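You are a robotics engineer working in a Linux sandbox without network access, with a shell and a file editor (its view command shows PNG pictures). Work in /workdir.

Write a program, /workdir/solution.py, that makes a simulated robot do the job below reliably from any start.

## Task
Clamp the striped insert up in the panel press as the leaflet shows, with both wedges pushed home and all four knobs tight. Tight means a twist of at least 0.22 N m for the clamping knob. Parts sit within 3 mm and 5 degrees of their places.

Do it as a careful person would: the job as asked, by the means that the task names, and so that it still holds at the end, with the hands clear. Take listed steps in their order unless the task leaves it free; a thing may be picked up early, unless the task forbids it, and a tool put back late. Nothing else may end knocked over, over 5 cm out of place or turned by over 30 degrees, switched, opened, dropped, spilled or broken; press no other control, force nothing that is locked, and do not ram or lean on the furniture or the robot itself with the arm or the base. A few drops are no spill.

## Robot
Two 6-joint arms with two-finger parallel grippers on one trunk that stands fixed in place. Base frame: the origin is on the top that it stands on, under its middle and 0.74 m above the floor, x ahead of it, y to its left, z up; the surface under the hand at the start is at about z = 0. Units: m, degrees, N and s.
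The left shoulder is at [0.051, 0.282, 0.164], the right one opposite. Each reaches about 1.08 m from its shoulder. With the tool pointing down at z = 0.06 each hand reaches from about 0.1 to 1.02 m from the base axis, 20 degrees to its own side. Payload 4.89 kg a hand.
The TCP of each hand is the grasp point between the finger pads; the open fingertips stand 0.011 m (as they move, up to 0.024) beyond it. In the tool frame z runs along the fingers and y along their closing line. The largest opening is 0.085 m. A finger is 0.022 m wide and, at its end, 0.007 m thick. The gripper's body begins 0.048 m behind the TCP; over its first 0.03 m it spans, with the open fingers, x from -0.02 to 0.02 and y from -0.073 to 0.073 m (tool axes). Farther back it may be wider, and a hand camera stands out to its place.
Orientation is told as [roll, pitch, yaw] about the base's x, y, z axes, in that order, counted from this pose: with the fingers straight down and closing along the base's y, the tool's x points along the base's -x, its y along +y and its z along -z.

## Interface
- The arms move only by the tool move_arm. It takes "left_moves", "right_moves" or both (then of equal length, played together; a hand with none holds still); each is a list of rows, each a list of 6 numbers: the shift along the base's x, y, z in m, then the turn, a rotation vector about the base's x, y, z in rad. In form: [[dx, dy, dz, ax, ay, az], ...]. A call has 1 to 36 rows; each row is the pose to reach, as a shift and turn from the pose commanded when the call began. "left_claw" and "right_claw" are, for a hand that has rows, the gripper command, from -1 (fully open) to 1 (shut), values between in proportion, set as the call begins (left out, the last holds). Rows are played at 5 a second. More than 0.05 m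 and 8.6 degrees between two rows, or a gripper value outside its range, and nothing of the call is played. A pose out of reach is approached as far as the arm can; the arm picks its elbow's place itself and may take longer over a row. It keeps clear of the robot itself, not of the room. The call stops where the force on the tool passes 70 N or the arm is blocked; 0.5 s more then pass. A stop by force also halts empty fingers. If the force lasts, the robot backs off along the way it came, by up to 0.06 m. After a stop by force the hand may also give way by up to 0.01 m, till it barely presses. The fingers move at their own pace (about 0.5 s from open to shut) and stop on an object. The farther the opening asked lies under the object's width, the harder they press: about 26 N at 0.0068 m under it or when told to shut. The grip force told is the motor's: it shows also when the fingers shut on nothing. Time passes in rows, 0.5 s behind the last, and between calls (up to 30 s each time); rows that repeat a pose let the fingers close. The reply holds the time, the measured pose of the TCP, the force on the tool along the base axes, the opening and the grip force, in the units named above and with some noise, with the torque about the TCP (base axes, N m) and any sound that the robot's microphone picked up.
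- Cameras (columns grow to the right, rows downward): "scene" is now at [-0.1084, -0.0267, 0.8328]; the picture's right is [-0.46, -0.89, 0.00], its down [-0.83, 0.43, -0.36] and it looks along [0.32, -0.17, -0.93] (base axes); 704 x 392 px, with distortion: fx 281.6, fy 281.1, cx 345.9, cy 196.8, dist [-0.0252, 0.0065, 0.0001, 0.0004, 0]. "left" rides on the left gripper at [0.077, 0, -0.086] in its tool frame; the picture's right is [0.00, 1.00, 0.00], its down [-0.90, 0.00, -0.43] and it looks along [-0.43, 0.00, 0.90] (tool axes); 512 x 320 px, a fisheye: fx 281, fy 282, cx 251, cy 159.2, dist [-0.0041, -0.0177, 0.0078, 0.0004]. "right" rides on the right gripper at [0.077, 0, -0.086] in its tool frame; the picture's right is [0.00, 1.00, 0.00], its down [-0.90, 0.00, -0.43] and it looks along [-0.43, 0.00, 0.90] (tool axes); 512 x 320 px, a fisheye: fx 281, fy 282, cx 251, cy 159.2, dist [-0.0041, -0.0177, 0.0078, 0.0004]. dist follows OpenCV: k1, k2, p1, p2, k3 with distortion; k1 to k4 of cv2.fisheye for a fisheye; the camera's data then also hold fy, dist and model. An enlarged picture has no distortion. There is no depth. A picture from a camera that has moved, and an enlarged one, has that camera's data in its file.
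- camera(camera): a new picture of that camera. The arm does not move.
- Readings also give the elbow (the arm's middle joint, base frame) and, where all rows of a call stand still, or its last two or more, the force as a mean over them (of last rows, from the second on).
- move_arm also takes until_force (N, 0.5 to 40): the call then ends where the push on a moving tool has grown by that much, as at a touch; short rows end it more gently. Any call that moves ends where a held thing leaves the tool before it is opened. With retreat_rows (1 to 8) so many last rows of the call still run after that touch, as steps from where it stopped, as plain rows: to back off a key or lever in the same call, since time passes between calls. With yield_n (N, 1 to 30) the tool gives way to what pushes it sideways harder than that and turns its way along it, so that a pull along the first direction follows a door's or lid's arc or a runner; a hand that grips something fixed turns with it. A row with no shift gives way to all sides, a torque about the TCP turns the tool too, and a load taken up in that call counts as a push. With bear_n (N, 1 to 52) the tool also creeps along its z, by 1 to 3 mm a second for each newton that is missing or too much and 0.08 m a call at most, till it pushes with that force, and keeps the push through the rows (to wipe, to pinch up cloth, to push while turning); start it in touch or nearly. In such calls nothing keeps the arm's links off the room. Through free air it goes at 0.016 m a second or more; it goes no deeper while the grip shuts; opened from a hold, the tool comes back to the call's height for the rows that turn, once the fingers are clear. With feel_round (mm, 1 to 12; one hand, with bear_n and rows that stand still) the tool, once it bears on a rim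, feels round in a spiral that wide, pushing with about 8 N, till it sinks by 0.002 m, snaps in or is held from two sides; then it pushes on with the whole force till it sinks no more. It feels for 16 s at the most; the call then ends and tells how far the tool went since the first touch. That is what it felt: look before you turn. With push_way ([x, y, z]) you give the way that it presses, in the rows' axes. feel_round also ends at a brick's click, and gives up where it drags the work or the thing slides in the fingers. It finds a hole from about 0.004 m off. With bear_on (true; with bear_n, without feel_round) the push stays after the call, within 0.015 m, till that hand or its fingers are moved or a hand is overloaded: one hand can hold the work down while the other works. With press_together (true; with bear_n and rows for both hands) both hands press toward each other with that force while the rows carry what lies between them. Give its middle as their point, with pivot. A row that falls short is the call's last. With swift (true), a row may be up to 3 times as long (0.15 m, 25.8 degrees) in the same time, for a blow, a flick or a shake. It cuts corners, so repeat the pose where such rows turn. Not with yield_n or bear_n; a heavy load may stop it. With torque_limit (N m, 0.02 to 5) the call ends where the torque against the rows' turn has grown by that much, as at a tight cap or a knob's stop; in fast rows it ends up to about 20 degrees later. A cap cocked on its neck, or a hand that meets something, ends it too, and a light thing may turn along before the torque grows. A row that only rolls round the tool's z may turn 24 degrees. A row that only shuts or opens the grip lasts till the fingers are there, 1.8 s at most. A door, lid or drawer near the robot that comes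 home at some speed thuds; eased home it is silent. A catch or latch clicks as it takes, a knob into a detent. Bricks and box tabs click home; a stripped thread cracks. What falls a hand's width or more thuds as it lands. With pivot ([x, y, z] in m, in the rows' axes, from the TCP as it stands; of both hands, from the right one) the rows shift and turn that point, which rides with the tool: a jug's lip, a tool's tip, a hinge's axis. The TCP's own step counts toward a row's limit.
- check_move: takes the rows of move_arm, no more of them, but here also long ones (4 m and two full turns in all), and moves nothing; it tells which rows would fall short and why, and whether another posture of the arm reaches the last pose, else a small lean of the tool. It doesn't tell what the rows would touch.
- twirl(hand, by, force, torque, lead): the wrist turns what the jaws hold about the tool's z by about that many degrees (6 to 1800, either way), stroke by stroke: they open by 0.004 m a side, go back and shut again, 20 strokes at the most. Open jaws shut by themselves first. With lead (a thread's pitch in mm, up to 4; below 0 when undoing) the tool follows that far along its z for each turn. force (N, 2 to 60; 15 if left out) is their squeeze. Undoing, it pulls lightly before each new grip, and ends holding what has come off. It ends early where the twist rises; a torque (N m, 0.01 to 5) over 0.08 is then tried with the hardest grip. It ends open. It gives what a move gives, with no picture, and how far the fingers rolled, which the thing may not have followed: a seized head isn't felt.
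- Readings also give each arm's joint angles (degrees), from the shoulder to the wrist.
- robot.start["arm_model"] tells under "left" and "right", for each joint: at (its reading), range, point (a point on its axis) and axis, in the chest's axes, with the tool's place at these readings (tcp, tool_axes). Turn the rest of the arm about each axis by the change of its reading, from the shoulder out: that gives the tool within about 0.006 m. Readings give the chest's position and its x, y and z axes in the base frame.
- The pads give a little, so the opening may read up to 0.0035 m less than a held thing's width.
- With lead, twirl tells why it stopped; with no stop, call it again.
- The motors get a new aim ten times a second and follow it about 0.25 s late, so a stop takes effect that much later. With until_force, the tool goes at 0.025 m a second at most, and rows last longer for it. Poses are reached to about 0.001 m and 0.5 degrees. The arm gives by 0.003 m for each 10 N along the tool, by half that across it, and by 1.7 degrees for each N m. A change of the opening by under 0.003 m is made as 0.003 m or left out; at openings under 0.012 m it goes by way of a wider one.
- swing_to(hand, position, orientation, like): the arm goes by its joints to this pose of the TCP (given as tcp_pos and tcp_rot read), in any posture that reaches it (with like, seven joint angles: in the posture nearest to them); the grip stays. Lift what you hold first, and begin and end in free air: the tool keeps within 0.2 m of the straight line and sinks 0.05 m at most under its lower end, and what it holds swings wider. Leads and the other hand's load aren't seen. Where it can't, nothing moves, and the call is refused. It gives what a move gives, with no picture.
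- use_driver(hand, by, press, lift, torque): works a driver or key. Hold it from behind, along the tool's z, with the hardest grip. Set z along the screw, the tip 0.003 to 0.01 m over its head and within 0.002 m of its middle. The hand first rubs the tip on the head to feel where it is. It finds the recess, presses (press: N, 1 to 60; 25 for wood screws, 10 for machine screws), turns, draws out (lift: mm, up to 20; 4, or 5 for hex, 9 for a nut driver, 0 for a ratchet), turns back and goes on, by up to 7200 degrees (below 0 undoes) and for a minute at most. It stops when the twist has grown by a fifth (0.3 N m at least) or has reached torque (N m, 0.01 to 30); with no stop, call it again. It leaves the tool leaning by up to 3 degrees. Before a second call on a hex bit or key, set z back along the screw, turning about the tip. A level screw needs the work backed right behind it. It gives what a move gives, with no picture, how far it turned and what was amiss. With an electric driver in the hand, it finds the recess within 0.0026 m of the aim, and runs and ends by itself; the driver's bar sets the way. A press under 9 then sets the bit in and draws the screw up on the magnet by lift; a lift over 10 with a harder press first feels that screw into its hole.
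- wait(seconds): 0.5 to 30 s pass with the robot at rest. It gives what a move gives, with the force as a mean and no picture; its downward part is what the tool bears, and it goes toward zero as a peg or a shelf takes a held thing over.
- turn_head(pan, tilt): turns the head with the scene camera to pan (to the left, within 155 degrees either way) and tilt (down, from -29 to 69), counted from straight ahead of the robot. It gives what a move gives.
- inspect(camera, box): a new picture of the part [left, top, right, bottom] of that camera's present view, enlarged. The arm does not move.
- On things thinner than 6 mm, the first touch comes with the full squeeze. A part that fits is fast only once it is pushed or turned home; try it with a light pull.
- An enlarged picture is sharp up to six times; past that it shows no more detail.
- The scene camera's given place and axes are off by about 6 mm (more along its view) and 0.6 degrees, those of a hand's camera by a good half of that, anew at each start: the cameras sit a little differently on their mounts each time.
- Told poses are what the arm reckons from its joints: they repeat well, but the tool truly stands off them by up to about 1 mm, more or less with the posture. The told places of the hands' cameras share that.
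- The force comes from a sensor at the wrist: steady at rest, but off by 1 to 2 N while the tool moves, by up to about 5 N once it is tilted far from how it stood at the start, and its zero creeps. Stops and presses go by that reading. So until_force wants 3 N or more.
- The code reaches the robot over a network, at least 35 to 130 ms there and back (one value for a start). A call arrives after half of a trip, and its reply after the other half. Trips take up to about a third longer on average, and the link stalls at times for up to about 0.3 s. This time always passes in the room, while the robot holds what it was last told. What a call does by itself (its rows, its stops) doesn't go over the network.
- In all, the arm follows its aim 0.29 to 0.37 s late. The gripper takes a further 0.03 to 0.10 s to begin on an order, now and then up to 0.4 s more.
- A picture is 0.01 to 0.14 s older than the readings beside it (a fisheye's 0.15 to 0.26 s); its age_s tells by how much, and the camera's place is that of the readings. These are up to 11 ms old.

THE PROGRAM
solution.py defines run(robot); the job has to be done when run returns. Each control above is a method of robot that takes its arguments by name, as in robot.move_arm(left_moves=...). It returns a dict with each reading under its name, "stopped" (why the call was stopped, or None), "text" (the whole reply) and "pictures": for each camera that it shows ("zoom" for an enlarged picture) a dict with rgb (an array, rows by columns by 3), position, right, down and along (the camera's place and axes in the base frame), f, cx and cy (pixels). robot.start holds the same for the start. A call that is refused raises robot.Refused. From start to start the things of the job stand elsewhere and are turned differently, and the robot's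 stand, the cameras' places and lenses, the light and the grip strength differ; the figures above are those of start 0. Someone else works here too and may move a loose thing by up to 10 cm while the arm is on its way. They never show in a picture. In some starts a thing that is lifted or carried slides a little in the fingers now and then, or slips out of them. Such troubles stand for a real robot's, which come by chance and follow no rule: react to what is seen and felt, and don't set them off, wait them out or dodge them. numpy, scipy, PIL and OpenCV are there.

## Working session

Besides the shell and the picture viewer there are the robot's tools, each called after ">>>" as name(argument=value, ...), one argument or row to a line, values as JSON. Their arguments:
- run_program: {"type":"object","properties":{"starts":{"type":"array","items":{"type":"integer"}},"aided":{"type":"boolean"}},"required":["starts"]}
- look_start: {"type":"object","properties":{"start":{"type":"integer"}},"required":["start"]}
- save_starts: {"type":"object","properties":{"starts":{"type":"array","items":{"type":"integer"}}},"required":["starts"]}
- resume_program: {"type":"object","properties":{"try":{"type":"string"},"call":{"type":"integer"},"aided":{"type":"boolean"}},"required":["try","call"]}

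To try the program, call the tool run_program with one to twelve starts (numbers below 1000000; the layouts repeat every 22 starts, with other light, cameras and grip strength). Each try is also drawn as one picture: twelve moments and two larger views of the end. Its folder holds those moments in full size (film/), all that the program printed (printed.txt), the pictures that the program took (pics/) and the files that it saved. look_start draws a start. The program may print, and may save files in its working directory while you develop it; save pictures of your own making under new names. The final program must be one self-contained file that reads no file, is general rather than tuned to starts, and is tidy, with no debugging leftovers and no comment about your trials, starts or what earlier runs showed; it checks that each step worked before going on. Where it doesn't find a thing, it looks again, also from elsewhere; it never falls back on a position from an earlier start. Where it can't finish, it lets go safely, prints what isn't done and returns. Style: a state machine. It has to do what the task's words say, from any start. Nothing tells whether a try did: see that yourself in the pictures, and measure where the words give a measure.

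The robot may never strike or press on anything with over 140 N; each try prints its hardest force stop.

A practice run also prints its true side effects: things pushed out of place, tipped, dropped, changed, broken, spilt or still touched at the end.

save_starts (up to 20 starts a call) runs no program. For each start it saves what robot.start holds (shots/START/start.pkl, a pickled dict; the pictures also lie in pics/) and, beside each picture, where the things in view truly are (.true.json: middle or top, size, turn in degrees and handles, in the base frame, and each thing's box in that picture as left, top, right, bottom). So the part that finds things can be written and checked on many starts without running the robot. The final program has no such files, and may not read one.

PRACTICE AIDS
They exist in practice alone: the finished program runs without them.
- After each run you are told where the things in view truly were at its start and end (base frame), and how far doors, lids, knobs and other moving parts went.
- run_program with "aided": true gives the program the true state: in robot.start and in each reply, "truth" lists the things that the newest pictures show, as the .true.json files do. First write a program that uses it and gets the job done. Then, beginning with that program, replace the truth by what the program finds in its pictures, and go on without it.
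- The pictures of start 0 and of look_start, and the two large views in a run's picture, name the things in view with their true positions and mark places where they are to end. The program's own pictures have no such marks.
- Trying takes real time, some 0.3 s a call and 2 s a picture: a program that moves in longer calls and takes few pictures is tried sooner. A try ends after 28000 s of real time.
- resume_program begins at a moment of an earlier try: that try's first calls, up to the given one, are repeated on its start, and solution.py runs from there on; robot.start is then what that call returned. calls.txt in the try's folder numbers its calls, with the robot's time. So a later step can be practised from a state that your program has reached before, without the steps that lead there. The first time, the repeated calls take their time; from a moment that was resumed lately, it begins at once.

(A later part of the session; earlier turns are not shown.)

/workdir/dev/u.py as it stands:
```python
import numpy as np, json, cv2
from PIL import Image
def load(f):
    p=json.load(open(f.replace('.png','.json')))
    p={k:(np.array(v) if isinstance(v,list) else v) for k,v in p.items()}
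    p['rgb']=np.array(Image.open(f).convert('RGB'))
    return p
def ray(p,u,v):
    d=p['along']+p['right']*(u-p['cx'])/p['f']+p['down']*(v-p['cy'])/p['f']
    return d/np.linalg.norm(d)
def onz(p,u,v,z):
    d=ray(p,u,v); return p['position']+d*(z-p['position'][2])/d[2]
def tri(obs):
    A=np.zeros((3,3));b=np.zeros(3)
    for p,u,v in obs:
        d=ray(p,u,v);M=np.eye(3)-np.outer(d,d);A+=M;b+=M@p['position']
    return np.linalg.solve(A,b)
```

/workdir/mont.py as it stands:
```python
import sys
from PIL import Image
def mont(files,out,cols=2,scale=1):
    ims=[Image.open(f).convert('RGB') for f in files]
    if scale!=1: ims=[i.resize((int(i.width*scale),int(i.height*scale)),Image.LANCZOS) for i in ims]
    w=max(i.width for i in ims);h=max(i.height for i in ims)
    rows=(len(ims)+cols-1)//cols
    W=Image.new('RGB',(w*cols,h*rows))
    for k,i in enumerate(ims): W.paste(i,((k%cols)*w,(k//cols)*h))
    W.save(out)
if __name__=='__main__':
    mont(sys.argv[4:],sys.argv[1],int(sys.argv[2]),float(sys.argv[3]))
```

>>> run_program(
  starts=[4],
)

```text
start 4: the program ran to its end; ended at 81 s after 57 calls; force stops 0; side effects: none; picture: runs/004_start4/film.png
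truly, at the start (base frame, m): maple stave middle [0.042, -0.202, 0.007], turned -56.0 degrees; walnut strip middle [0.142, -0.298, 0.007], turned -93.0 degrees; padauk stave middle [0.197, -0.298, 0.007], turned -92.0 degrees; walnut strip middle [0.281, -0.303, 0.007], turned -103.0 degrees; maple stave middle [0.428, -0.393, 0.007], turned 37.0 degrees; pressure bar middle [0.359, -0.127, 0.006], turned -89.0 degrees; wedge middle [0.243, 0.253, 0.006], turned -179.0 degrees; caul middle [0.182, 0.09, 0.01], turned -89.0 degrees; wedge middle [0.458, 0.252, 0.006], turned 126.0 degrees; caul middle [0.184, 0.152, 0.01], turned -98.0 degrees; thick washer middle [0.11, 0.208, 0.013], turned -90.0 degrees; thick washer middle [0.17, 0.208, 0.013], turned -90.0 degrees; thick washer middle [0.235, 0.207, 0.013], turned -91.0 degrees; thick washer middle [0.29, 0.208, 0.013], turned -90.0 degrees; clamping knob middle [0.376, 0.283, 0.012], turned 12.0 degrees; clamping knob middle [0.214, 0.395, 0.012], turned 30.0 degrees
truly, at the end (base frame, m): maple stave middle [0.042, -0.202, 0.007], turned -56.0 degrees; walnut strip middle [0.142, -0.298, 0.007], turned -93.0 degrees; padauk stave middle [0.197, -0.298, 0.007], turned -92.0 degrees; walnut strip middle [0.281, -0.303, 0.007], turned -103.0 degrees; maple stave middle [0.428, -0.393, 0.007], turned 37.0 degrees; pressure bar middle [0.359, -0.127, 0.006], turned -89.0 degrees; wedge middle [0.243, 0.253, 0.006], turned -179.0 degrees; caul middle [0.182, 0.09, 0.01], turned -89.0 degrees; wedge middle [0.458, 0.252, 0.006], turned 126.0 degrees; caul middle [0.184, 0.152, 0.01], turned -98.0 degrees; thick washer middle [0.11, 0.208, 0.013], turned -90.0 degrees; thick washer middle [0.17, 0.208, 0.013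], turned -90.0 degrees; thick washer middle [0.235, 0.207, 0.013], turned -91.0 degrees; thick washer middle [0.29, 0.208, 0.013], turned -90.0 degrees; clamping knob middle [0.376, 0.283, 0.012], turned 12.0 degrees; clamping knob middle [0.214, 0.395, 0.012], turned 30.0 degrees
t hand would fall short: row 2 (row 2: the arm would meet the robot's body; short by 0.035 m and 0.0 degrees; no clear posture reaches the last pose from here; it does with the tool turned by [-11.0, 11.0, 0.0] degrees about the base axes)", 'right hand would fall short': "row 2 (row 2: the arm would meet the robot's body; short by 0.035 m and 0.0 degrees; no clear posture reaches the last pose from here; it does with the tool turned by [-11.0, 11.0, 0.0] degrees about the base axes)", 'pictures': {}}
[0.04, -0.2, 0.02] {'stopped': None, 'text': "right hand would fall short: row 2 (row 2: the arm would meet the robot's body; short by 0.038 m and 0.0 degrees; no clear posture reaches the last pose from here; it does with the tool turned by [-15.0, 0.0, 0.0] degrees about the base axes)", 'right hand would fall short': "row 2 (row 2: the arm would meet the robot's body; short by 0.038 m and 0.0 degrees; no clear posture reaches the last pose from here; it does with the tool turned by [-15.0, 0.0, 0.0] degrees about the base axes)", 'pictures': {}}
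right go [ 0.22  -0.045  0.17 ] -> [0.2193, -0.0448, 0.1696] [-0.3, 14.9, 0.1] F [-1.3, -0.1, -0.5] w 0.0851 0.0 stop None [41.7, -5.1, 0.0, 119.9, 103.3, 80.4, 40.6]
right go [ 0.22  -0.045  0.17 ] -> [0.2197, -0.0444, 0.1696] [0.0, 15.1, 90.0] F [-0.1, -0.3, 1.3] w 0.0851 0.1 stop None [53.3, -0.8, 0.0, 115.7, 102.6, 99.0, -35.8]
right go [ 0.22  -0.045  0.17 ] -> [0.2197, -0.0446, 0.1697] [-0.1, 15.3, 170.2] F [0.6, -0.2, 1.1] w 0.0851 0.1 stop None [56.2, -9.0, 0.0, 128.3, 125.7, 103.9, -114.8]
right go [ 0.22  -0.045  0.17 ] -> [0.2195, -0.0452, 0.1701] [0.0, 14.9, 0.0] F [-1.4, 0.6, -0.7] w 0.0851 0.0 stop None [41.4, -5.4, 0.0, 120.1, 103.4, 80.1, 40.5]
right go [ 0.22  -0.045  0.17 ] -> [0.2192, -0.0449, 0.17] [-0.2, 14.9, -89.8] F [-0.5, 0.4, -0.6] w 0.0851 0.1 stop None [40.4, -16.3, 0.0, 134.4, 127.8, 78.5, 131.2]
right go [ 0.3  -0.25  0.2 ] -> [0.2993, -0.2499, 0.1999] [-0.1, 0.2, -0.1] F [-0.5, 0.4, 0.1] w 0.0851 0.1 stop None [8.3, -31.2, 0.0, 133.8, 102.4, 90.0, 8.3]
right go [ 0.3 -0.1  0.2] -> [0.2895, -0.1011, 0.2049] [0.2, 67.8, 0.5] F [-3.4, 1.8, -1.0] w 0.0851 0.0 stop stopped in row 9 (right hand): the arm was blocked (forearm on something outside); the commanded pose is now the measured one [21.2, 20.3, 0.0, 96.2, 50.1, 70.6, 8.1]
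right go [ 0.25 -0.25  0.2 ] -> [0.2494, -0.2497, 0.1994] [0.6, 70.2, -44.7] F [-3.2, 3.1, -2.8] w 0.0851 0.1 stop None [-21.1, -5.9, 0.0, 128.6, 54.3, 67.3, 8.4]
```

```bash
cd /workdir; d=$(ls -d runs/* | tail -1); grep -v "^right go" $d/printed.txt | cut -c1-900; grep "^right go" $d/printed.txt | tail -9; ls $d/pics/*.png
```

```text
left go [0.35 0.35 0.32] -> [0.35, 0.3496, 0.3193] [-0.3, -0.2, 0.0] F [-0.1, 0.3, 0.4] w 0.0851 0.1 stop None [-13.3, -32.0, 0.0, 116.6, 84.8, 89.7, -13.2]
TOUCH 1 0.0 [0.1902, -0.0447, 0.048] [0.1, 0.0, 0.7]
TOUCH 0.75 0.0108 [0.1895, -0.0446, 0.0487] [0.3, -0.1, 0.5]
TOUCH 0.5 0.0209 [0.1906, -0.0454, 0.0486] [-0.1, -0.2, 0.5]
TOUCH 0.25 0.0319 [0.1896, -0.0452, 0.0476] [0.0, 0.1, 0.4]
TOUCH 0 0.0429 [0.1896, -0.0449, 0.0465] [-0.2, 0.0, 0.6]
TOUCH -0.5 0.064 [0.1908, -0.0448, 0.0423] [-0.2, -0.1, 0.5]
TOUCH -1 0.0851 [0.1894, -0.0451, 0.0352] [-0.1, 0.0, 0.8]
TOUCH 1 0.0 [0.3473, -0.2343, 0.0243] [-0.4, 0.3, 0.4]
[0.2, -0.32, 0.02] {'stopped': None, 'text': "right hand would fall short: row 1, 2 (row 1: the arm would meet the robot's body; short by 0.019 m and 0.0 degrees; no clear posture reaches the last pose from here; it does with the tool turned by [-30.0, 0.0, 0.0] degrees about the base axes)", 'right hand would fall short': "row 1, 2 (row 1: the arm would meet the robot's body; short by 0.019 m and 0.0 degrees; no clear posture reaches the last pose from here; it does with the tool turned by [-30.0, 0.0, 0.0] degrees about the base axes)", 'pictures': {}}
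[0.05, -0.24, 0.02] {'stopped': None, 'text': "right hand would fall short: row 1, 2 (row 1: the arm would meet the robot's body; short by 0.034 m and 0.0 degrees; no clear posture reaches the last pose from here; it does with the tool turned by [-15.0, 0.0, 0.0] degrees about the base axes)", 'right hand would fall short': "row 1, 2 (row 1: the arm would meet the robot's body; short by 0.034 m and 0.0 degrees; no clear posture reaches the last pose from here; it does with the tool turned by [-15.0, 0.0, 0.0] degrees about the base axes)", 'pictures': {}}
[0.1, -0.02, 0.02] {'stopped': None, 'text': "right hand would fall short: row 2 (row 2: the arm would meet the robot's body; short by 0.035 m and 0.0 degrees; no clear posture reaches the last pose from here; it does with the tool turned by [-11.0, 11.0, 0.0] degrees about the base axes)", 'right hand would fall short': "row 2 (row 2: the arm would meet the robot's body; short by 0.035 m and 0.0 degrees; no clear posture reaches the last pose from here; it does with the tool turned by [-11.0, 11.0, 0.0] degrees about the base axes)", 'pictures': {}}
[0.04, -0.2, 0.02] {'stopped': None, 'text': "right hand would fall short: row 2 (row 2: the arm would meet the robot's body; short by 0.038 m and 0.0 degrees; no clear posture reaches the last pose from here; it does with the tool turned by [-15.0, 0.0, 0.0] degrees about the base axes)", 'right hand would fall short': "row 2 (row 2: the arm would meet the robot's body; short by 0.038 m and 0.0 degrees; no clear posture reaches the last pose from here; it does with the tool turned by [-15.0, 0.0, 0.0] degrees about the base axes)", 'pictures': {}}
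right go [ 0.3  -0.25  0.15] -> [0.2992, -0.2499, 0.1499] [0.2, 0.1, 0.0] F [-0.1, 0.0, -0.1] w 0.0851 0.0 stop None [8.1, -28.5, 0.0, 140.3, 111.7, 89.8, 8.1]
right go [ 0.22  -0.045  0.17 ] -> [0.2193, -0.0448, 0.1696] [-0.3, 14.9, 0.1] F [-1.3, -0.1, -0.5] w 0.0851 0.0 stop None [41.7, -5.1, 0.0, 119.9, 103.3, 80.4, 40.6]
right go [ 0.22  -0.045  0.17 ] -> [0.2197, -0.0444, 0.1696] [0.0, 15.1, 90.0] F [-0.1, -0.3, 1.3] w 0.0851 0.1 stop None [53.3, -0.8, 0.0, 115.7, 102.6, 99.0, -35.8]
right go [ 0.22  -0.045  0.17 ] -> [0.2197, -0.0446, 0.1697] [-0.1, 15.3, 170.2] F [0.6, -0.2, 1.1] w 0.0851 0.1 stop None [56.2, -9.0, 0.0, 128.3, 125.7, 103.9, -114.8]
right go [ 0.22  -0.045  0.17 ] -> [0.2195, -0.0452, 0.1701] [0.0, 14.9, 0.0] F [-1.4, 0.6, -0.7] w 0.0851 0.0 stop None [41.4, -5.4, 0.0, 120.1, 103.4, 80.1, 40.5]
right go [ 0.22  -0.045  0.17 ] -> [0.2192, -0.0449, 0.17] [-0.2, 14.9, -89.8] F [-0.5, 0.4, -0.6] w 0.0851 0.1 stop None [40.4, -16.3, 0.0, 134.4, 127.8, 78.5, 131.2]
right go [ 0.3  -0.25  0.2 ] -> [0.2993, -0.2499, 0.1999] [-0.1, 0.2, -0.1] F [-0.5, 0.4, 0.1] w 0.0851 0.1 stop None [8.3, -31.2, 0.0, 133.8, 102.4, 90.0, 8.3]
right go [ 0.3 -0.1  0.2] -> [0.2895, -0.1011, 0.2049] [0.2, 67.8, 0.5] F [-3.4, 1.8, -1.0] w 0.0851 0.0 stop stopped in row 9 (right hand): the arm was blocked (forearm on something outside); the commanded pose is now the measured one [21.2, 20.3, 0.0, 96.2, 50.1, 70.6, 8.1]
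right go [ 0.25 -0.25  0.2 ] -> [0.2494, -0.2497, 0.1994] [0.6, 70.2, -44.7] F [-3.2, 3.1, -2.8] w 0.0851 0.1 stop None [-21.1, -5.9, 0.0, 128.6, 54.3, 67.3, 8.4]
runs/004_start4/pics/000_left.png
runs/004_start4/pics/000_right.png
runs/004_start4/pics/000_scene.png
runs/004_start4/pics/054_zoom.png
runs/004_start4/pics/056_zoom.png
runs/004_start4/pics/059_zoom.png
runs/004_start4/pics/062_zoom.png
runs/004_start4/pics/064_zoom.png
runs/004_start4/pics/068_zoom.png
runs/004_start4/pics/071_zoom.png
```

```bash
cd /workdir/runs/004_start4/pics; python3 /workdir/mont.py /tmp/b.png 3 1 054_zoom.png 056_zoom.png 059_zoom.png 064_zoom.png 068_zoom.png 071_zoom.png; grep -A3 "go \[ 0.19  -0.045  0.1  \]" ../printed.txt | cut -c1-300
```

```text
right go [ 0.19  -0.045  0.1  ] -> [0.1905, -0.0455, 0.1004] [0.4, 0.2, 0.0] F [-0.2, 0.0, -0.6] w 0.0 21.8 stop None [50.8, -4.5, 0.0, 133.3, 128.9, 89.6, 50.8]
right go [ 0.235 -0.3    0.1  ] -> [0.2323, -0.2839, 0.0999] [0.5, 0.3, 0.0] F [-0.1, 0.2, 0.1] w 0.0 21.7 stop None [0.0, -44.6, 0.0, 153.1, 108.2, 89.5, 0.0]
right go [ 0.35 -0.25  0.1 ] -> [0.3473, -0.2344, 0.0998] [0.2, 0.3, 0.0] F [-0.9, -0.2, 0.2] w 0.0 21.5 stop None [9.6, -13.4, 0.0, 140.3, 126.6, 89.8, 9.6]
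right go [ 0.35 -0.25  0.04] -> [0.347, -0.2343, 0.0396] [0.3, 0.2, 0.0] F [-0.4, 0.2, 0.1] w 0.0 22.2 stop None [9.6, -4.1, 0.0, 145.4, 141.1, 89.7, 9.6]
```

View /tmp/b.png

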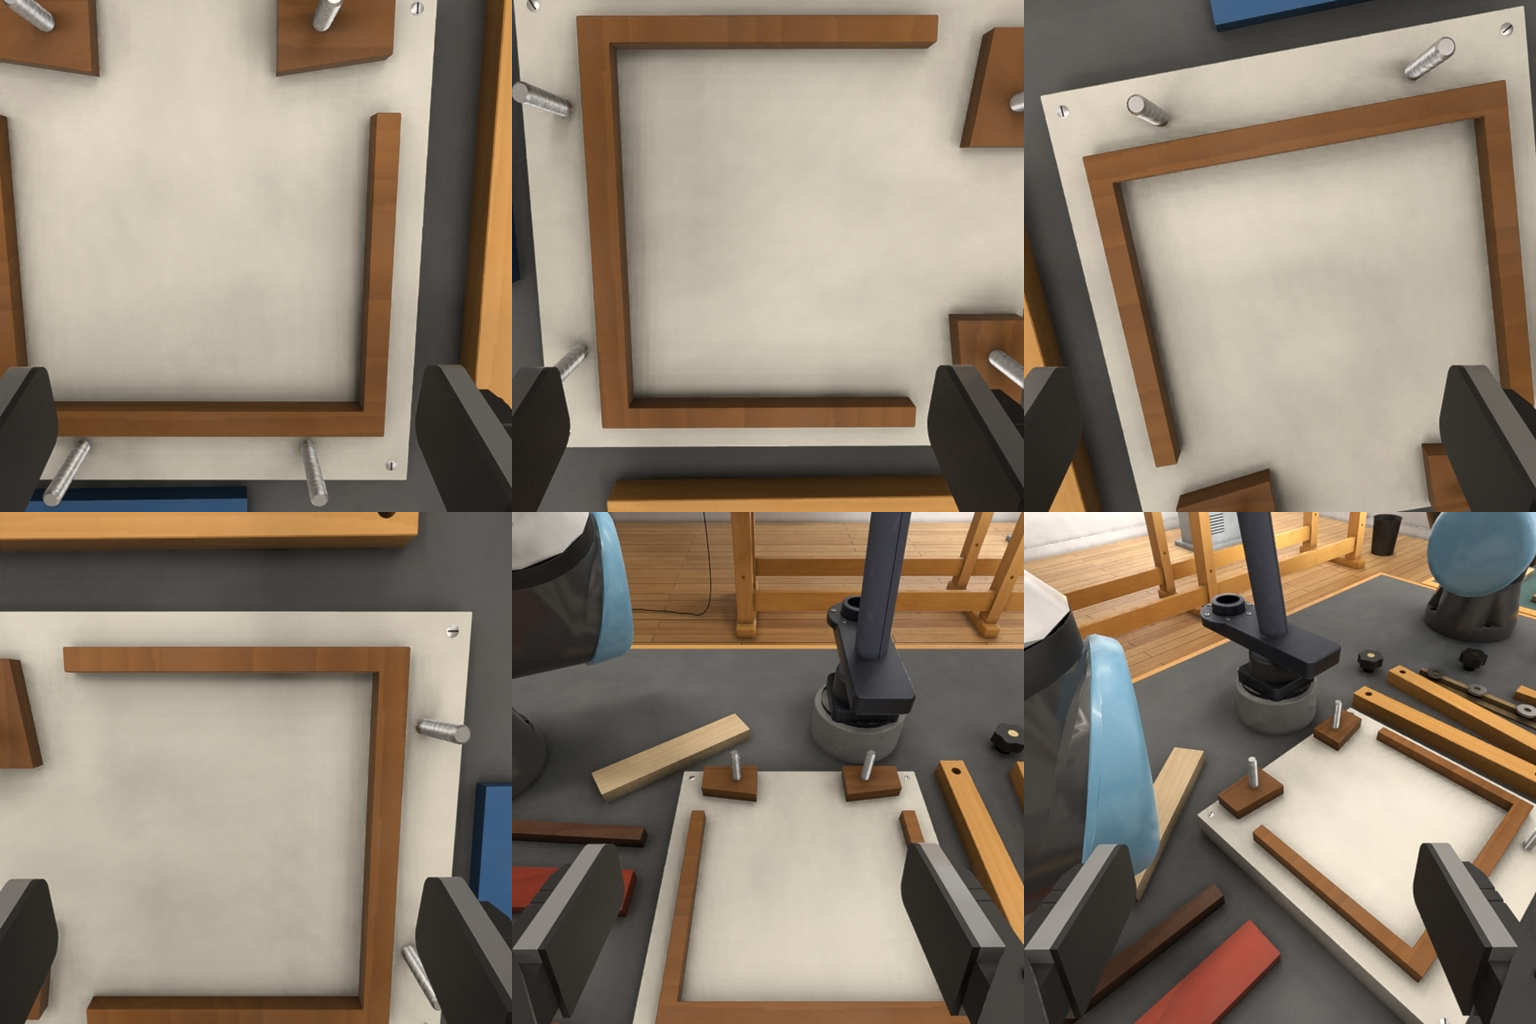

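```bash
cd /workdir
cat > dev/meas.py <<'E'
import sys; sys.path.insert(0,'/workdir/dev')
from u import *
from scipy.spatial.transform import Rotation as Rot
from scipy.optimize import least_squares
from scipy import ndimage as ndi
np.set_printoptions(precision=4,suppress=True,linewidth=160)
pics=[load(f'runs/004_start4/pics/{n}_zoom.png') for n in('054','056','059','064','068','071')]+[load(f'runs/003_start4/pics/{n}_zoom.png') for n in('020','021','007','010')]
P0=dict(x=.2075,y=-.074,yaw=0,zp=.024,px0=-.1246,px1=.1268,py=.116,zf=.036,fo=.0985,fi=.0865,fx0=-.0665,fx1=.0935,fxi=.0815,zb=.036,bx0=-.122,bxi=-.0847,bxo=-.092,byi=.041,byo=.099,sx=.106,sy=.061,zs=.07,sr=.0035,
 c0=0,c1=0,c2=0,a0=0,a1=0,a2=0)
K=list(P0)
def cam(p,q):
    R=np.array([p['right'],p['down'],p['along']])
    return p['position']+R.T@np.array([q['c0'],q['c1'],q['c2']]),Rot.from_rotvec([q['a0'],q['a1'],q['a2']]).as_matrix()@R
def proj(p,q,X):
    c,R=cam(p,q); d=(X-c)@R.T
    return np.c_[p['cx']+p['f']*d[:,0]/d[:,2],p['cy']+p['f']*d[:,1]/d[:,2]]
def model(q):
    g=type('G',(),q)
    pr=[([(g.px0,-g.py),(g.px1,-g.py),(g.px1,g.py),(g.px0,g.py)],g.zp,g.zp,-1),
    ([(g.fx0,-g.fo),(g.fx1,-g.fo),(g.fx1,g.fo),(g.fx0,g.fo),(g.fx0,g.fi),(g.fxi,g.fi),(g.fxi,-g.fi),(g.fx0,-g.fi)],g.zp,g.zf,1),
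    ([(g.bx0,g.byi),(g.bxi,g.byi),(g.bxo,g.byo),(g.bx0,g.byo)],g.zp,g.zb,1),
    ([(g.bx0,-g.byo),(g.bxo,-g.byo),(g.bxi,-g.byi),(g.bx0,-g.byi)],g.zp,g.zb,1)]
    T=[];B=[];N=[];S=[]
    for k,(poly,z0,z1,s) in enumerate(pr):
        poly=np.array(poly)
        for j,(a,b) in enumerate(zip(poly,np.roll(poly,-1,0))):
            n=[30,[20,20,20,3,20,20,20,3][j],8,8][k]
            for t in (np.arange(n)+1)/(n+1):
                m=a+t*(b-a);d=(b-a)/np.linalg.norm(b-a)
                T.append([*m,z1]);B.append([*m,z0]);N.append([d[1],-d[0],0]);S.append(s)
    for sx in(-1,1):
        for sy in (-1,1):
            for a in np.arange(16)*np.pi/8:
                n=[np.cos(a),np.sin(a),0];m=[sx*g.sx+g.sr*n[0],sy*g.sy+g.sr*n[1],g.zs]
                T.append(m);B.append(m);N.append(n);S.append(0)
    R=Rot.from_euler('z',g.yaw).as_matrix();o=np.array([g.x,g.y,0])
    return np.array(T)@R.T+o,np.array(B)@R.T+o,np.array(N)@R.T,np.array(S)
q=dict(P0)
for it,(sr,free) in enumerate([(12,K[:3]+K[-6:]),(8,K[:3]+K[-6:]),(6,K),(4,K),(3,K),(2,K)]):
    T,B,N,S=model(q); obs=[]
    for p in pics:
        c,R=cam(p,q); face=((c-T)*N).sum(1)>0
        X=np.where(face[:,None],B,T); u=proj(p,q,X)
        t=proj(p,q,X+1e-4*np.cross([0,0,1],N))-u; n=np.c_[t[:,1],-t[:,0]]; n/=np.linalg.norm(n,axis=1)[:,None]
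        n*=np.sign(((proj(p,q,X+1e-4*N)-u)*n).sum(1))[:,None]
        s=np.arange(-sr-2,sr+2.01,.5)
        im=p['rgb'][...,2].astype(np.float32)
        G=u[:,None]+s[None,:,None]*n[:,None]
        pr=ndi.map_coordinates(im,[G[...,1],G[...,0]],order=1,mode='nearest')
        d=ndi.gaussian_filter1d(pr,1.5,axis=1,order=1)
        d=np.where(S[:,None]==0,abs(d),d*S[:,None])[:,3:-3];s=s[3:-3]
        k=d[:,1:-1].argmax(1)+1;i=np.arange(len(k))
        a,b,e=d[i,k-1],d[i,k],d[i,k+1]
        off=s[k]+.25*(a-e)/np.minimum(a-2*b+e,-1e-6)
        ok=(b>3)&(b>=a)&(b>=e)&(u>5).all(1)&(u<506).all(1)&((S!=0)|(it>1))
        obs.append((ok,face,u+off[:,None]*n,n))
    def res(v):
        w=dict(q);w.update(zip(free,v));T,B,N,S=model(w)
        return np.concatenate([((proj(p,w,np.where(f[:,None],B,T))-m)*n).sum(1)[ok] for p,(ok,f,m,n) in zip(pics,obs)]+[[(w['zp']-.024)*1e3]])
    r=least_squares(res,[q[k] for k in free],loss='cauchy',f_scale=sr/5,x_scale=1e-3)
    q.update(zip(free,r.x)); print(it,len(r.fun),np.median(abs(r.fun)))
print({k:round(float(v)*1000,2) for k,v in q.items()})
T,B,N,S=model(q);out=[]
for p,(ok,f,m,n) in zip(pics,obs):
    im=p['rgb'].copy()
    u=proj(p,q,np.where(f[:,None],B,T))
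    print(np.median(abs(((u-m)*n).sum(1)[ok])))
    for a in u:
        if abs(a).max()<600: cv2.circle(im,(int(round(a[0])),int(round(a[1]))),0,(0,255,0),-1)
    out.append(im)
Image.fromarray(np.vstack([np.hstack(out[:3]),np.hstack([out[4],out[6],out[9]])])).save('/tmp/a.png')
import pickle;pickle.dump(q,open('/tmp/q.pkl','wb'))
def cp(p):
    c,R=cam(p,q);return dict(p,position=c,right=R[0],down=R[1],along=R[2])
a,b,c=cp(pics[4]),cp(pics[5]),cp(pics[6])
print('bracket',tri([(a,857-512,697-512),(b,1314-1024,660-512),(c,400/1.3,(838-665)/1.3)]),tri([(a,912-512,697-512),(b,1338-1024,648-512),(c,562/1.3,(835-665)/1.3)]))
E
python3 dev/meas.py
```

```text
0 1430 1.2259640120563722
1 1615 1.0488494272066584
2 1833 0.28630325942613416
3 1880 0.25746748994166385
4 1867 0.24428879716214486
5 1854 0.23395390239358854
{'x': 204.05, 'y': -70.46, 'yaw': -1.04, 'zp': 21.8, 'px0': -122.82, 'px1': 124.69, 'py': 114.68, 'zf': 33.15, 'fo': 97.72, 'fi': 86.42, 'fx0': -66.52, 'fx1': 92.68, 'fxi': 78.71, 'zb': 32.08, 'bx0': -119.15, 'bxi': -84.14, 'bxo': -91.55, 'byi': 41.37, 'byo': 92.91, 'sx': 104.72, 'sy': 60.4, 'zs': 66.63, 'sr': 3.1, 'c0': 1.94, 'c1': -2.65, 'c2': 6.23, 'a0': -4.46, 'a1': -3.91, 'a2': -5.68}
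0.17898577049444725
0.17913645018375018
0.23369274647381155
0.2938064356828089
0.40733604552968683
0.6432508704538249
0.14089050659109567
0.14405350717162518
1.964696685637842
0.7828903395504442
bracket [ 0.0735 -0.0238  0.1077] [0.0679 0.0249 0.101 ]
```

View /tmp/a.png

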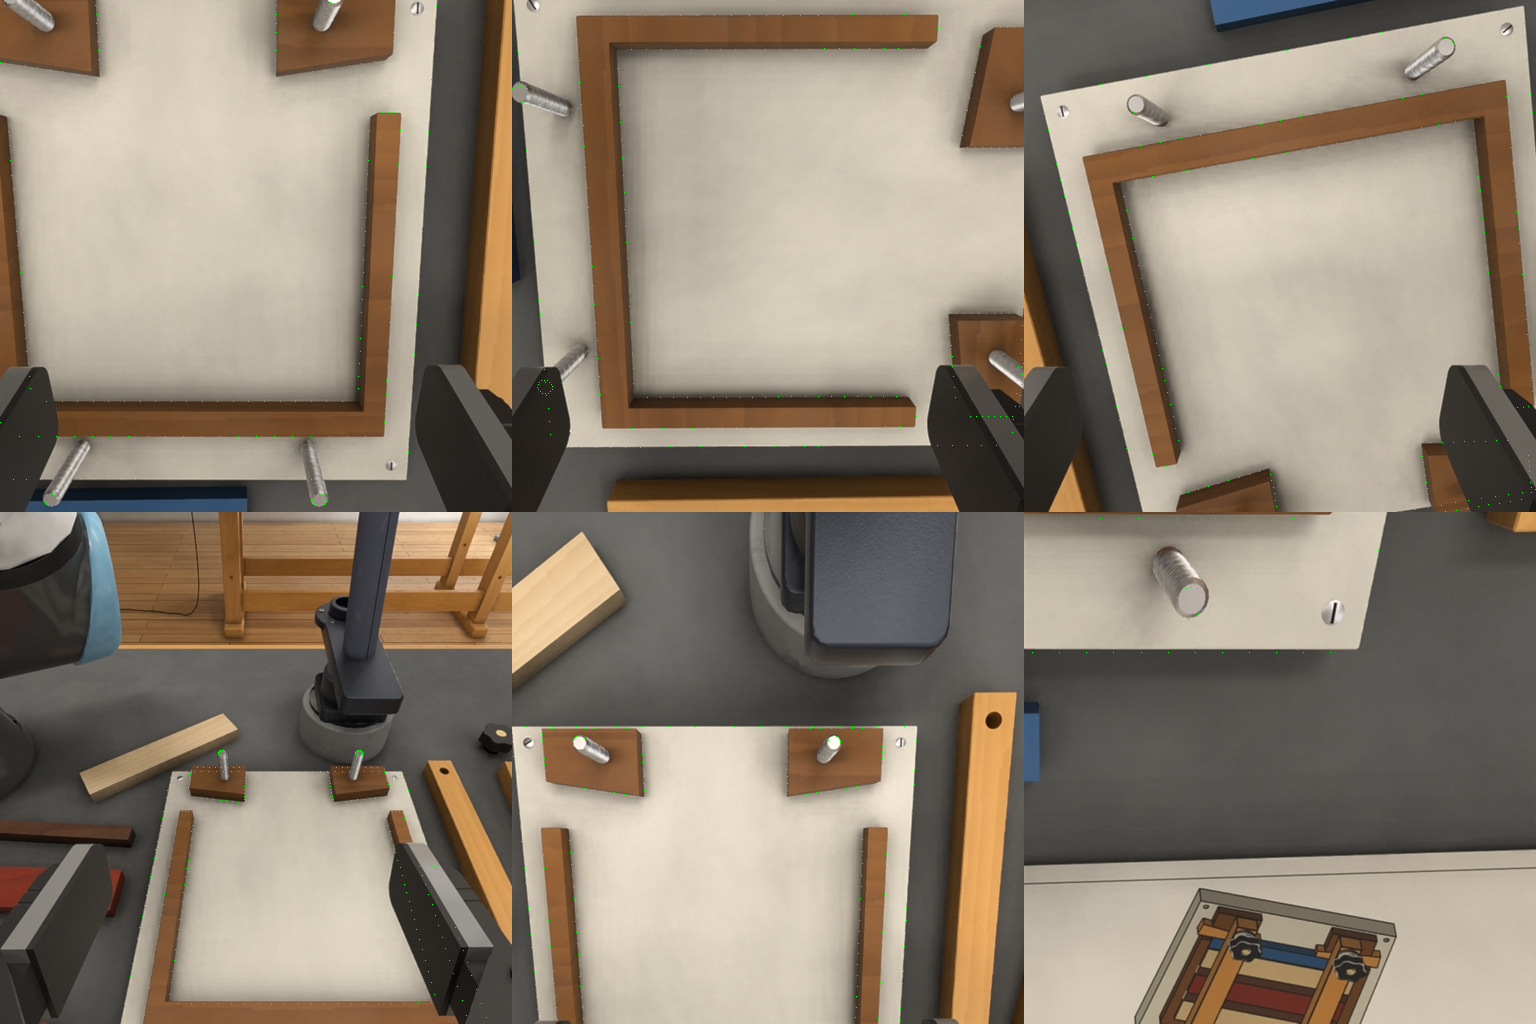

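```bash
cd /workdir; mkdir -p src
cat > build.sh <<'E'
#!/bin/bash
# ./build.sh [extra files]: concatenates src/*.py and extras into solution.py
cd /workdir; cat src/*.py "$@" > solution.py; python3 -c "import ast;ast.parse(open('/workdir/solution.py').read())"
E
chmod +x build.sh
cat > src/0_head.py <<'E'
"""Load the panel press as its leaflet shows and clamp it up."""
import math
from dataclasses import dataclass, field

import cv2
import numpy as np
from scipy import ndimage
from scipy.spatial.transform import Rotation

HANDS = ("left", "right")


class Trouble(Exception):
    """A step did not go as it should."""


def wrap(angle, period=360.0):
    return (angle + period / 2) % period - period / 2


def turn_z(yaw):
    c, s = math.cos(math.radians(yaw)), math.sin(math.radians(yaw))
    return np.array([[c, -s, 0.0], [s, c, 0.0], [0.0, 0.0, 1.0]])


def to_world(frame, points):
    """Points of a level frame (x, y, yaw), 2-D or 3-D, in the base frame."""
    points = np.asarray(points, float)
    n = points.shape[-1]
    return points @ turn_z(frame[2])[:n, :n].T + np.array([frame[0], frame[1], 0.0])[:n]


def to_local(frame, points):
    points = np.asarray(points, float)
    n = points.shape[-1]
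    return (points - np.array([frame[0], frame[1], 0.0])[:n]) @ turn_z(frame[2])[:n, :n]


E
cat > src/2_arm.py <<'E'
# ---------------------------------------------------------------- the arms

TOOL_DOWN = np.diag([-1.0, 1.0, -1.0])
FULL_OPENING = 0.085
ROLL_LIMIT = 168.0
WRIST_OFFSET = 0.134


def tip_length(opening):
    """How far the fingertips stand beyond the TCP at this opening."""
    return math.sqrt(0.0575 ** 2 - (opening / 2 - 0.0057) ** 2) - 0.033


class Arm:
    """One arm with its fingers straight down. A pose is (x, y, z, yaw)."""

    def __init__(self, robot, hand):
        self.robot, self.hand = robot, hand
        self.side = 1.0 if hand == "left" else -1.0
        start = robot.start
        self.base = (np.array(start["chest position"])
                     + np.array(start["arm_model"][hand]["point"][0]))[:2]
        self.reply = start
        self.parked = False
        self.resync()

    def read(self, name):
        return self.reply[f"{self.hand}_{name}"]

    @property
    def position(self):
        return np.array(self.read("tcp_pos"), float)

    @property
    def axes(self):
        return Rotation.from_euler("xyz", self.read("tcp_rot"), degrees=True).as_matrix() @ TOOL_DOWN

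    @property
    def pose(self):
        return self.unwound([*self.position, self.read("tcp_rot")[2]])

    @property
    def width(self):
        return self.read("width")

    @property
    def force(self):
        return np.array(self.read("wrist_force"), float)

    def resync(self):
        """Take the measured pose for the commanded one."""
        self.aim = self.pose
        self.aim_tilt = np.radians(self.read("tcp_rot")[:2])

    def heading(self, point):
        """The way the arm faces, and how far it stretches, with the TCP over this point."""
        dx, dy = point[0] - self.base[0], point[1] - self.base[1]
        reach = math.sqrt(max(dx * dx + dy * dy - WRIST_OFFSET ** 2, 1e-6))
        angle = math.degrees(math.atan2(dy, dx) + self.side * math.atan2(WRIST_OFFSET, reach))
        return wrap(angle), reach

    def point_at(self, heading, reach):
        return to_world((*self.base, heading), [reach, -self.side * WRIST_OFFSET])

    def unwound(self, pose):
        """The same pose with the yaw that the wrist can come to without passing its stop."""
        heading = self.heading(pose)[0]
        return np.array([pose[0], pose[1], pose[2], heading + wrap(pose[3] - heading)])

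    def roll(self, pose):
        return wrap(pose[3] - self.heading(pose)[0])

    def arc(self, start, end, count=24):
        """Poses from start to end that go round the arm's own base."""
        a, b = (np.array([*self.heading(p), p[2], self.roll(p)]) for p in (start, end))
        path = []
        for share in np.arange(1, count + 1) / count:
            heading, reach, z, roll = a + share * (b - a)
            path.append(np.array([*self.point_at(heading, reach), z, heading + roll]))
        return path

    def rows(self, path):
        rows = []
        for pose in path:
            turn = np.array([0.0, 0.0, math.radians(pose[3] - self.aim[3])])
            if abs(turn[2]) < 3.0:
                level = Rotation.from_rotvec([-self.aim_tilt[0], -self.aim_tilt[1], 0.0])
                turn = (Rotation.from_rotvec(turn) * level).as_rotvec()
            rows.append([float(v) for v in (*(np.asarray(pose[:3]) - self.aim[:3]), *turn)])
        return rows

    def spaced(self, path, step):
        """The path in even rows, none longer than step."""
        path = np.array([self.aim, *path], float)
        moves = np.diff(path, axis=0)
        cost = np.maximum(np.linalg.norm(moves[:, :3], axis=1) / step, abs(moves[:, 3]) / 7.8)
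        along = np.r_[0.0, np.cumsum(cost + 1e-9)]
        marks = np.linspace(0, along[-1], max(1, math.ceil(along[-1] - 1e-6)) + 1)[1:]
        return list(np.column_stack([np.interp(marks, along, column) for column in path.T]))

    def shortfall(self, path):
        """Why the arm could not follow this path, or None."""
        reply = self.robot.check_move(**{f"{self.hand}_moves": self.rows(path)})
        return reply.get(f"{self.hand} hand would fall short")

    def send(self, path, opening=None, **options):
        """One call of move_arm. True if it ran to its end."""
        if opening is not None:
            options[f"{self.hand}_claw"] = float(np.clip(1 - 2 * opening / FULL_OPENING, -1, 1))
        self.reply = self.robot.move_arm(**{f"{self.hand}_moves": self.rows(path)}, **options)
        self.aim, self.aim_tilt = np.array(path[-1], float), np.zeros(2)
        done = not self.reply["stopped"] and np.linalg.norm(self.position - self.aim[:3]) < 0.004
        if not done:
            self.resync()
        return done

    def follow(self, path, step=0.045, hold=0, **options):
        path = self.spaced(path, step)
        path += [path[-1]] * hold
        while path:
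            count = 1
            while count < min(36, len(path)) and abs(path[count][3] - self.aim[3]) < 165:
                count += 1
            if not self.send(path[:count], **options):
                return False
            path = path[count:]
        return True

    def line(self, pose, **options):
        return self.follow([self.unwound(pose)], **options)

    def wait(self, seconds=0.5):
        self.reply = self.robot.wait(seconds=seconds)

    def park_pose(self):
        heading = self.side * 160.0
        return np.array([*self.point_at(heading, 0.45), 0.38, heading])


E
cat > dev/exp1.py <<'E'
def show(a,tag=''):
    print(tag,a.hand,'aim',np.round(a.aim,4),'at',a.position,a.read('tcp_rot'),'F',a.force,'w',a.width,a.reply['stopped'],a.read('joint angles'))
def run(robot):
    A={h:Arm(robot,h) for h in HANDS}
    for h,a in A.items():
        p=a.aim.copy(); q=np.array([*a.point_at(a.heading(p)[0],0.35),0.38,p[3]])
        a.follow([[p[0],p[1],0.38,p[3]]]); a.follow([q]); a.follow(a.arc(a.aim,a.park_pose())); show(a,'park')
    robot.turn_head(pan=0,tilt=62)
    pic=robot.camera(camera='scene')['pictures']['scene']
    for u in (235,465):
        for v in (160,285):
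            robot.inspect(camera='scene',box=[u-125,v-69,u+125,v+69])
    rgb=pic['rgb'].astype(float); 
    xs,ys=np.meshgrid(np.arange(0.05,0.45,0.004),np.arange(-0.3,0.15,0.004),indexing='ij')
    d=np.stack([xs,ys,xs*0+.024],-1)-pic['position']
    u=pic['cx']+pic['f']*(d@pic['right'])/(d@pic['along']);v=pic['cy']+pic['f']*(d@pic['down'])/(d@pic['along'])
    g=ndimage.map_coordinates(rgb.min(2),[v,u],order=1)
    s=ndimage.uniform_filter(g,(58,56),mode='nearest')
    s[xs>0.33]=0
    i=np.unravel_index(s.argmax(),s.shape); c=np.array([xs[i],ys[i]]); print('PRESS',c)
    for h,a in A.items():
        first=True
        for yaw,z,back in ((0,.24,-.03),(-a.side*90,.2,-.02),(-a.side*170,.15,-.03),(a.side*90,.13,-.04),(0,.10,0.0)):
            xy=to_world((*c,yaw),[-back,0])
            t=a.unwound([*xy,z,yaw])
            if first:
                a.follow(a.arc(a.aim,[*t[:2],.38,t[3]])); first=False
            print(a.shortfall([t]))
            a.follow([t],hold=2); show(a,'view')
            robot.inspect(camera=h,box=[101,0,401,260])
        t=a.aim.copy()
        for k in range(5):
            e=t-a.pose
            a.send([a.aim+e]*2); show(a,'fix')
        a.line([*a.aim[:2],.38,0]); a.follow(a.arc(a.aim,a.park_pose())); show(a,'park')
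    robot.turn_head(pan=150,tilt=40); robot.camera(camera='scene')
E
./build.sh dev/exp1.py
```

```text
(no output)
```

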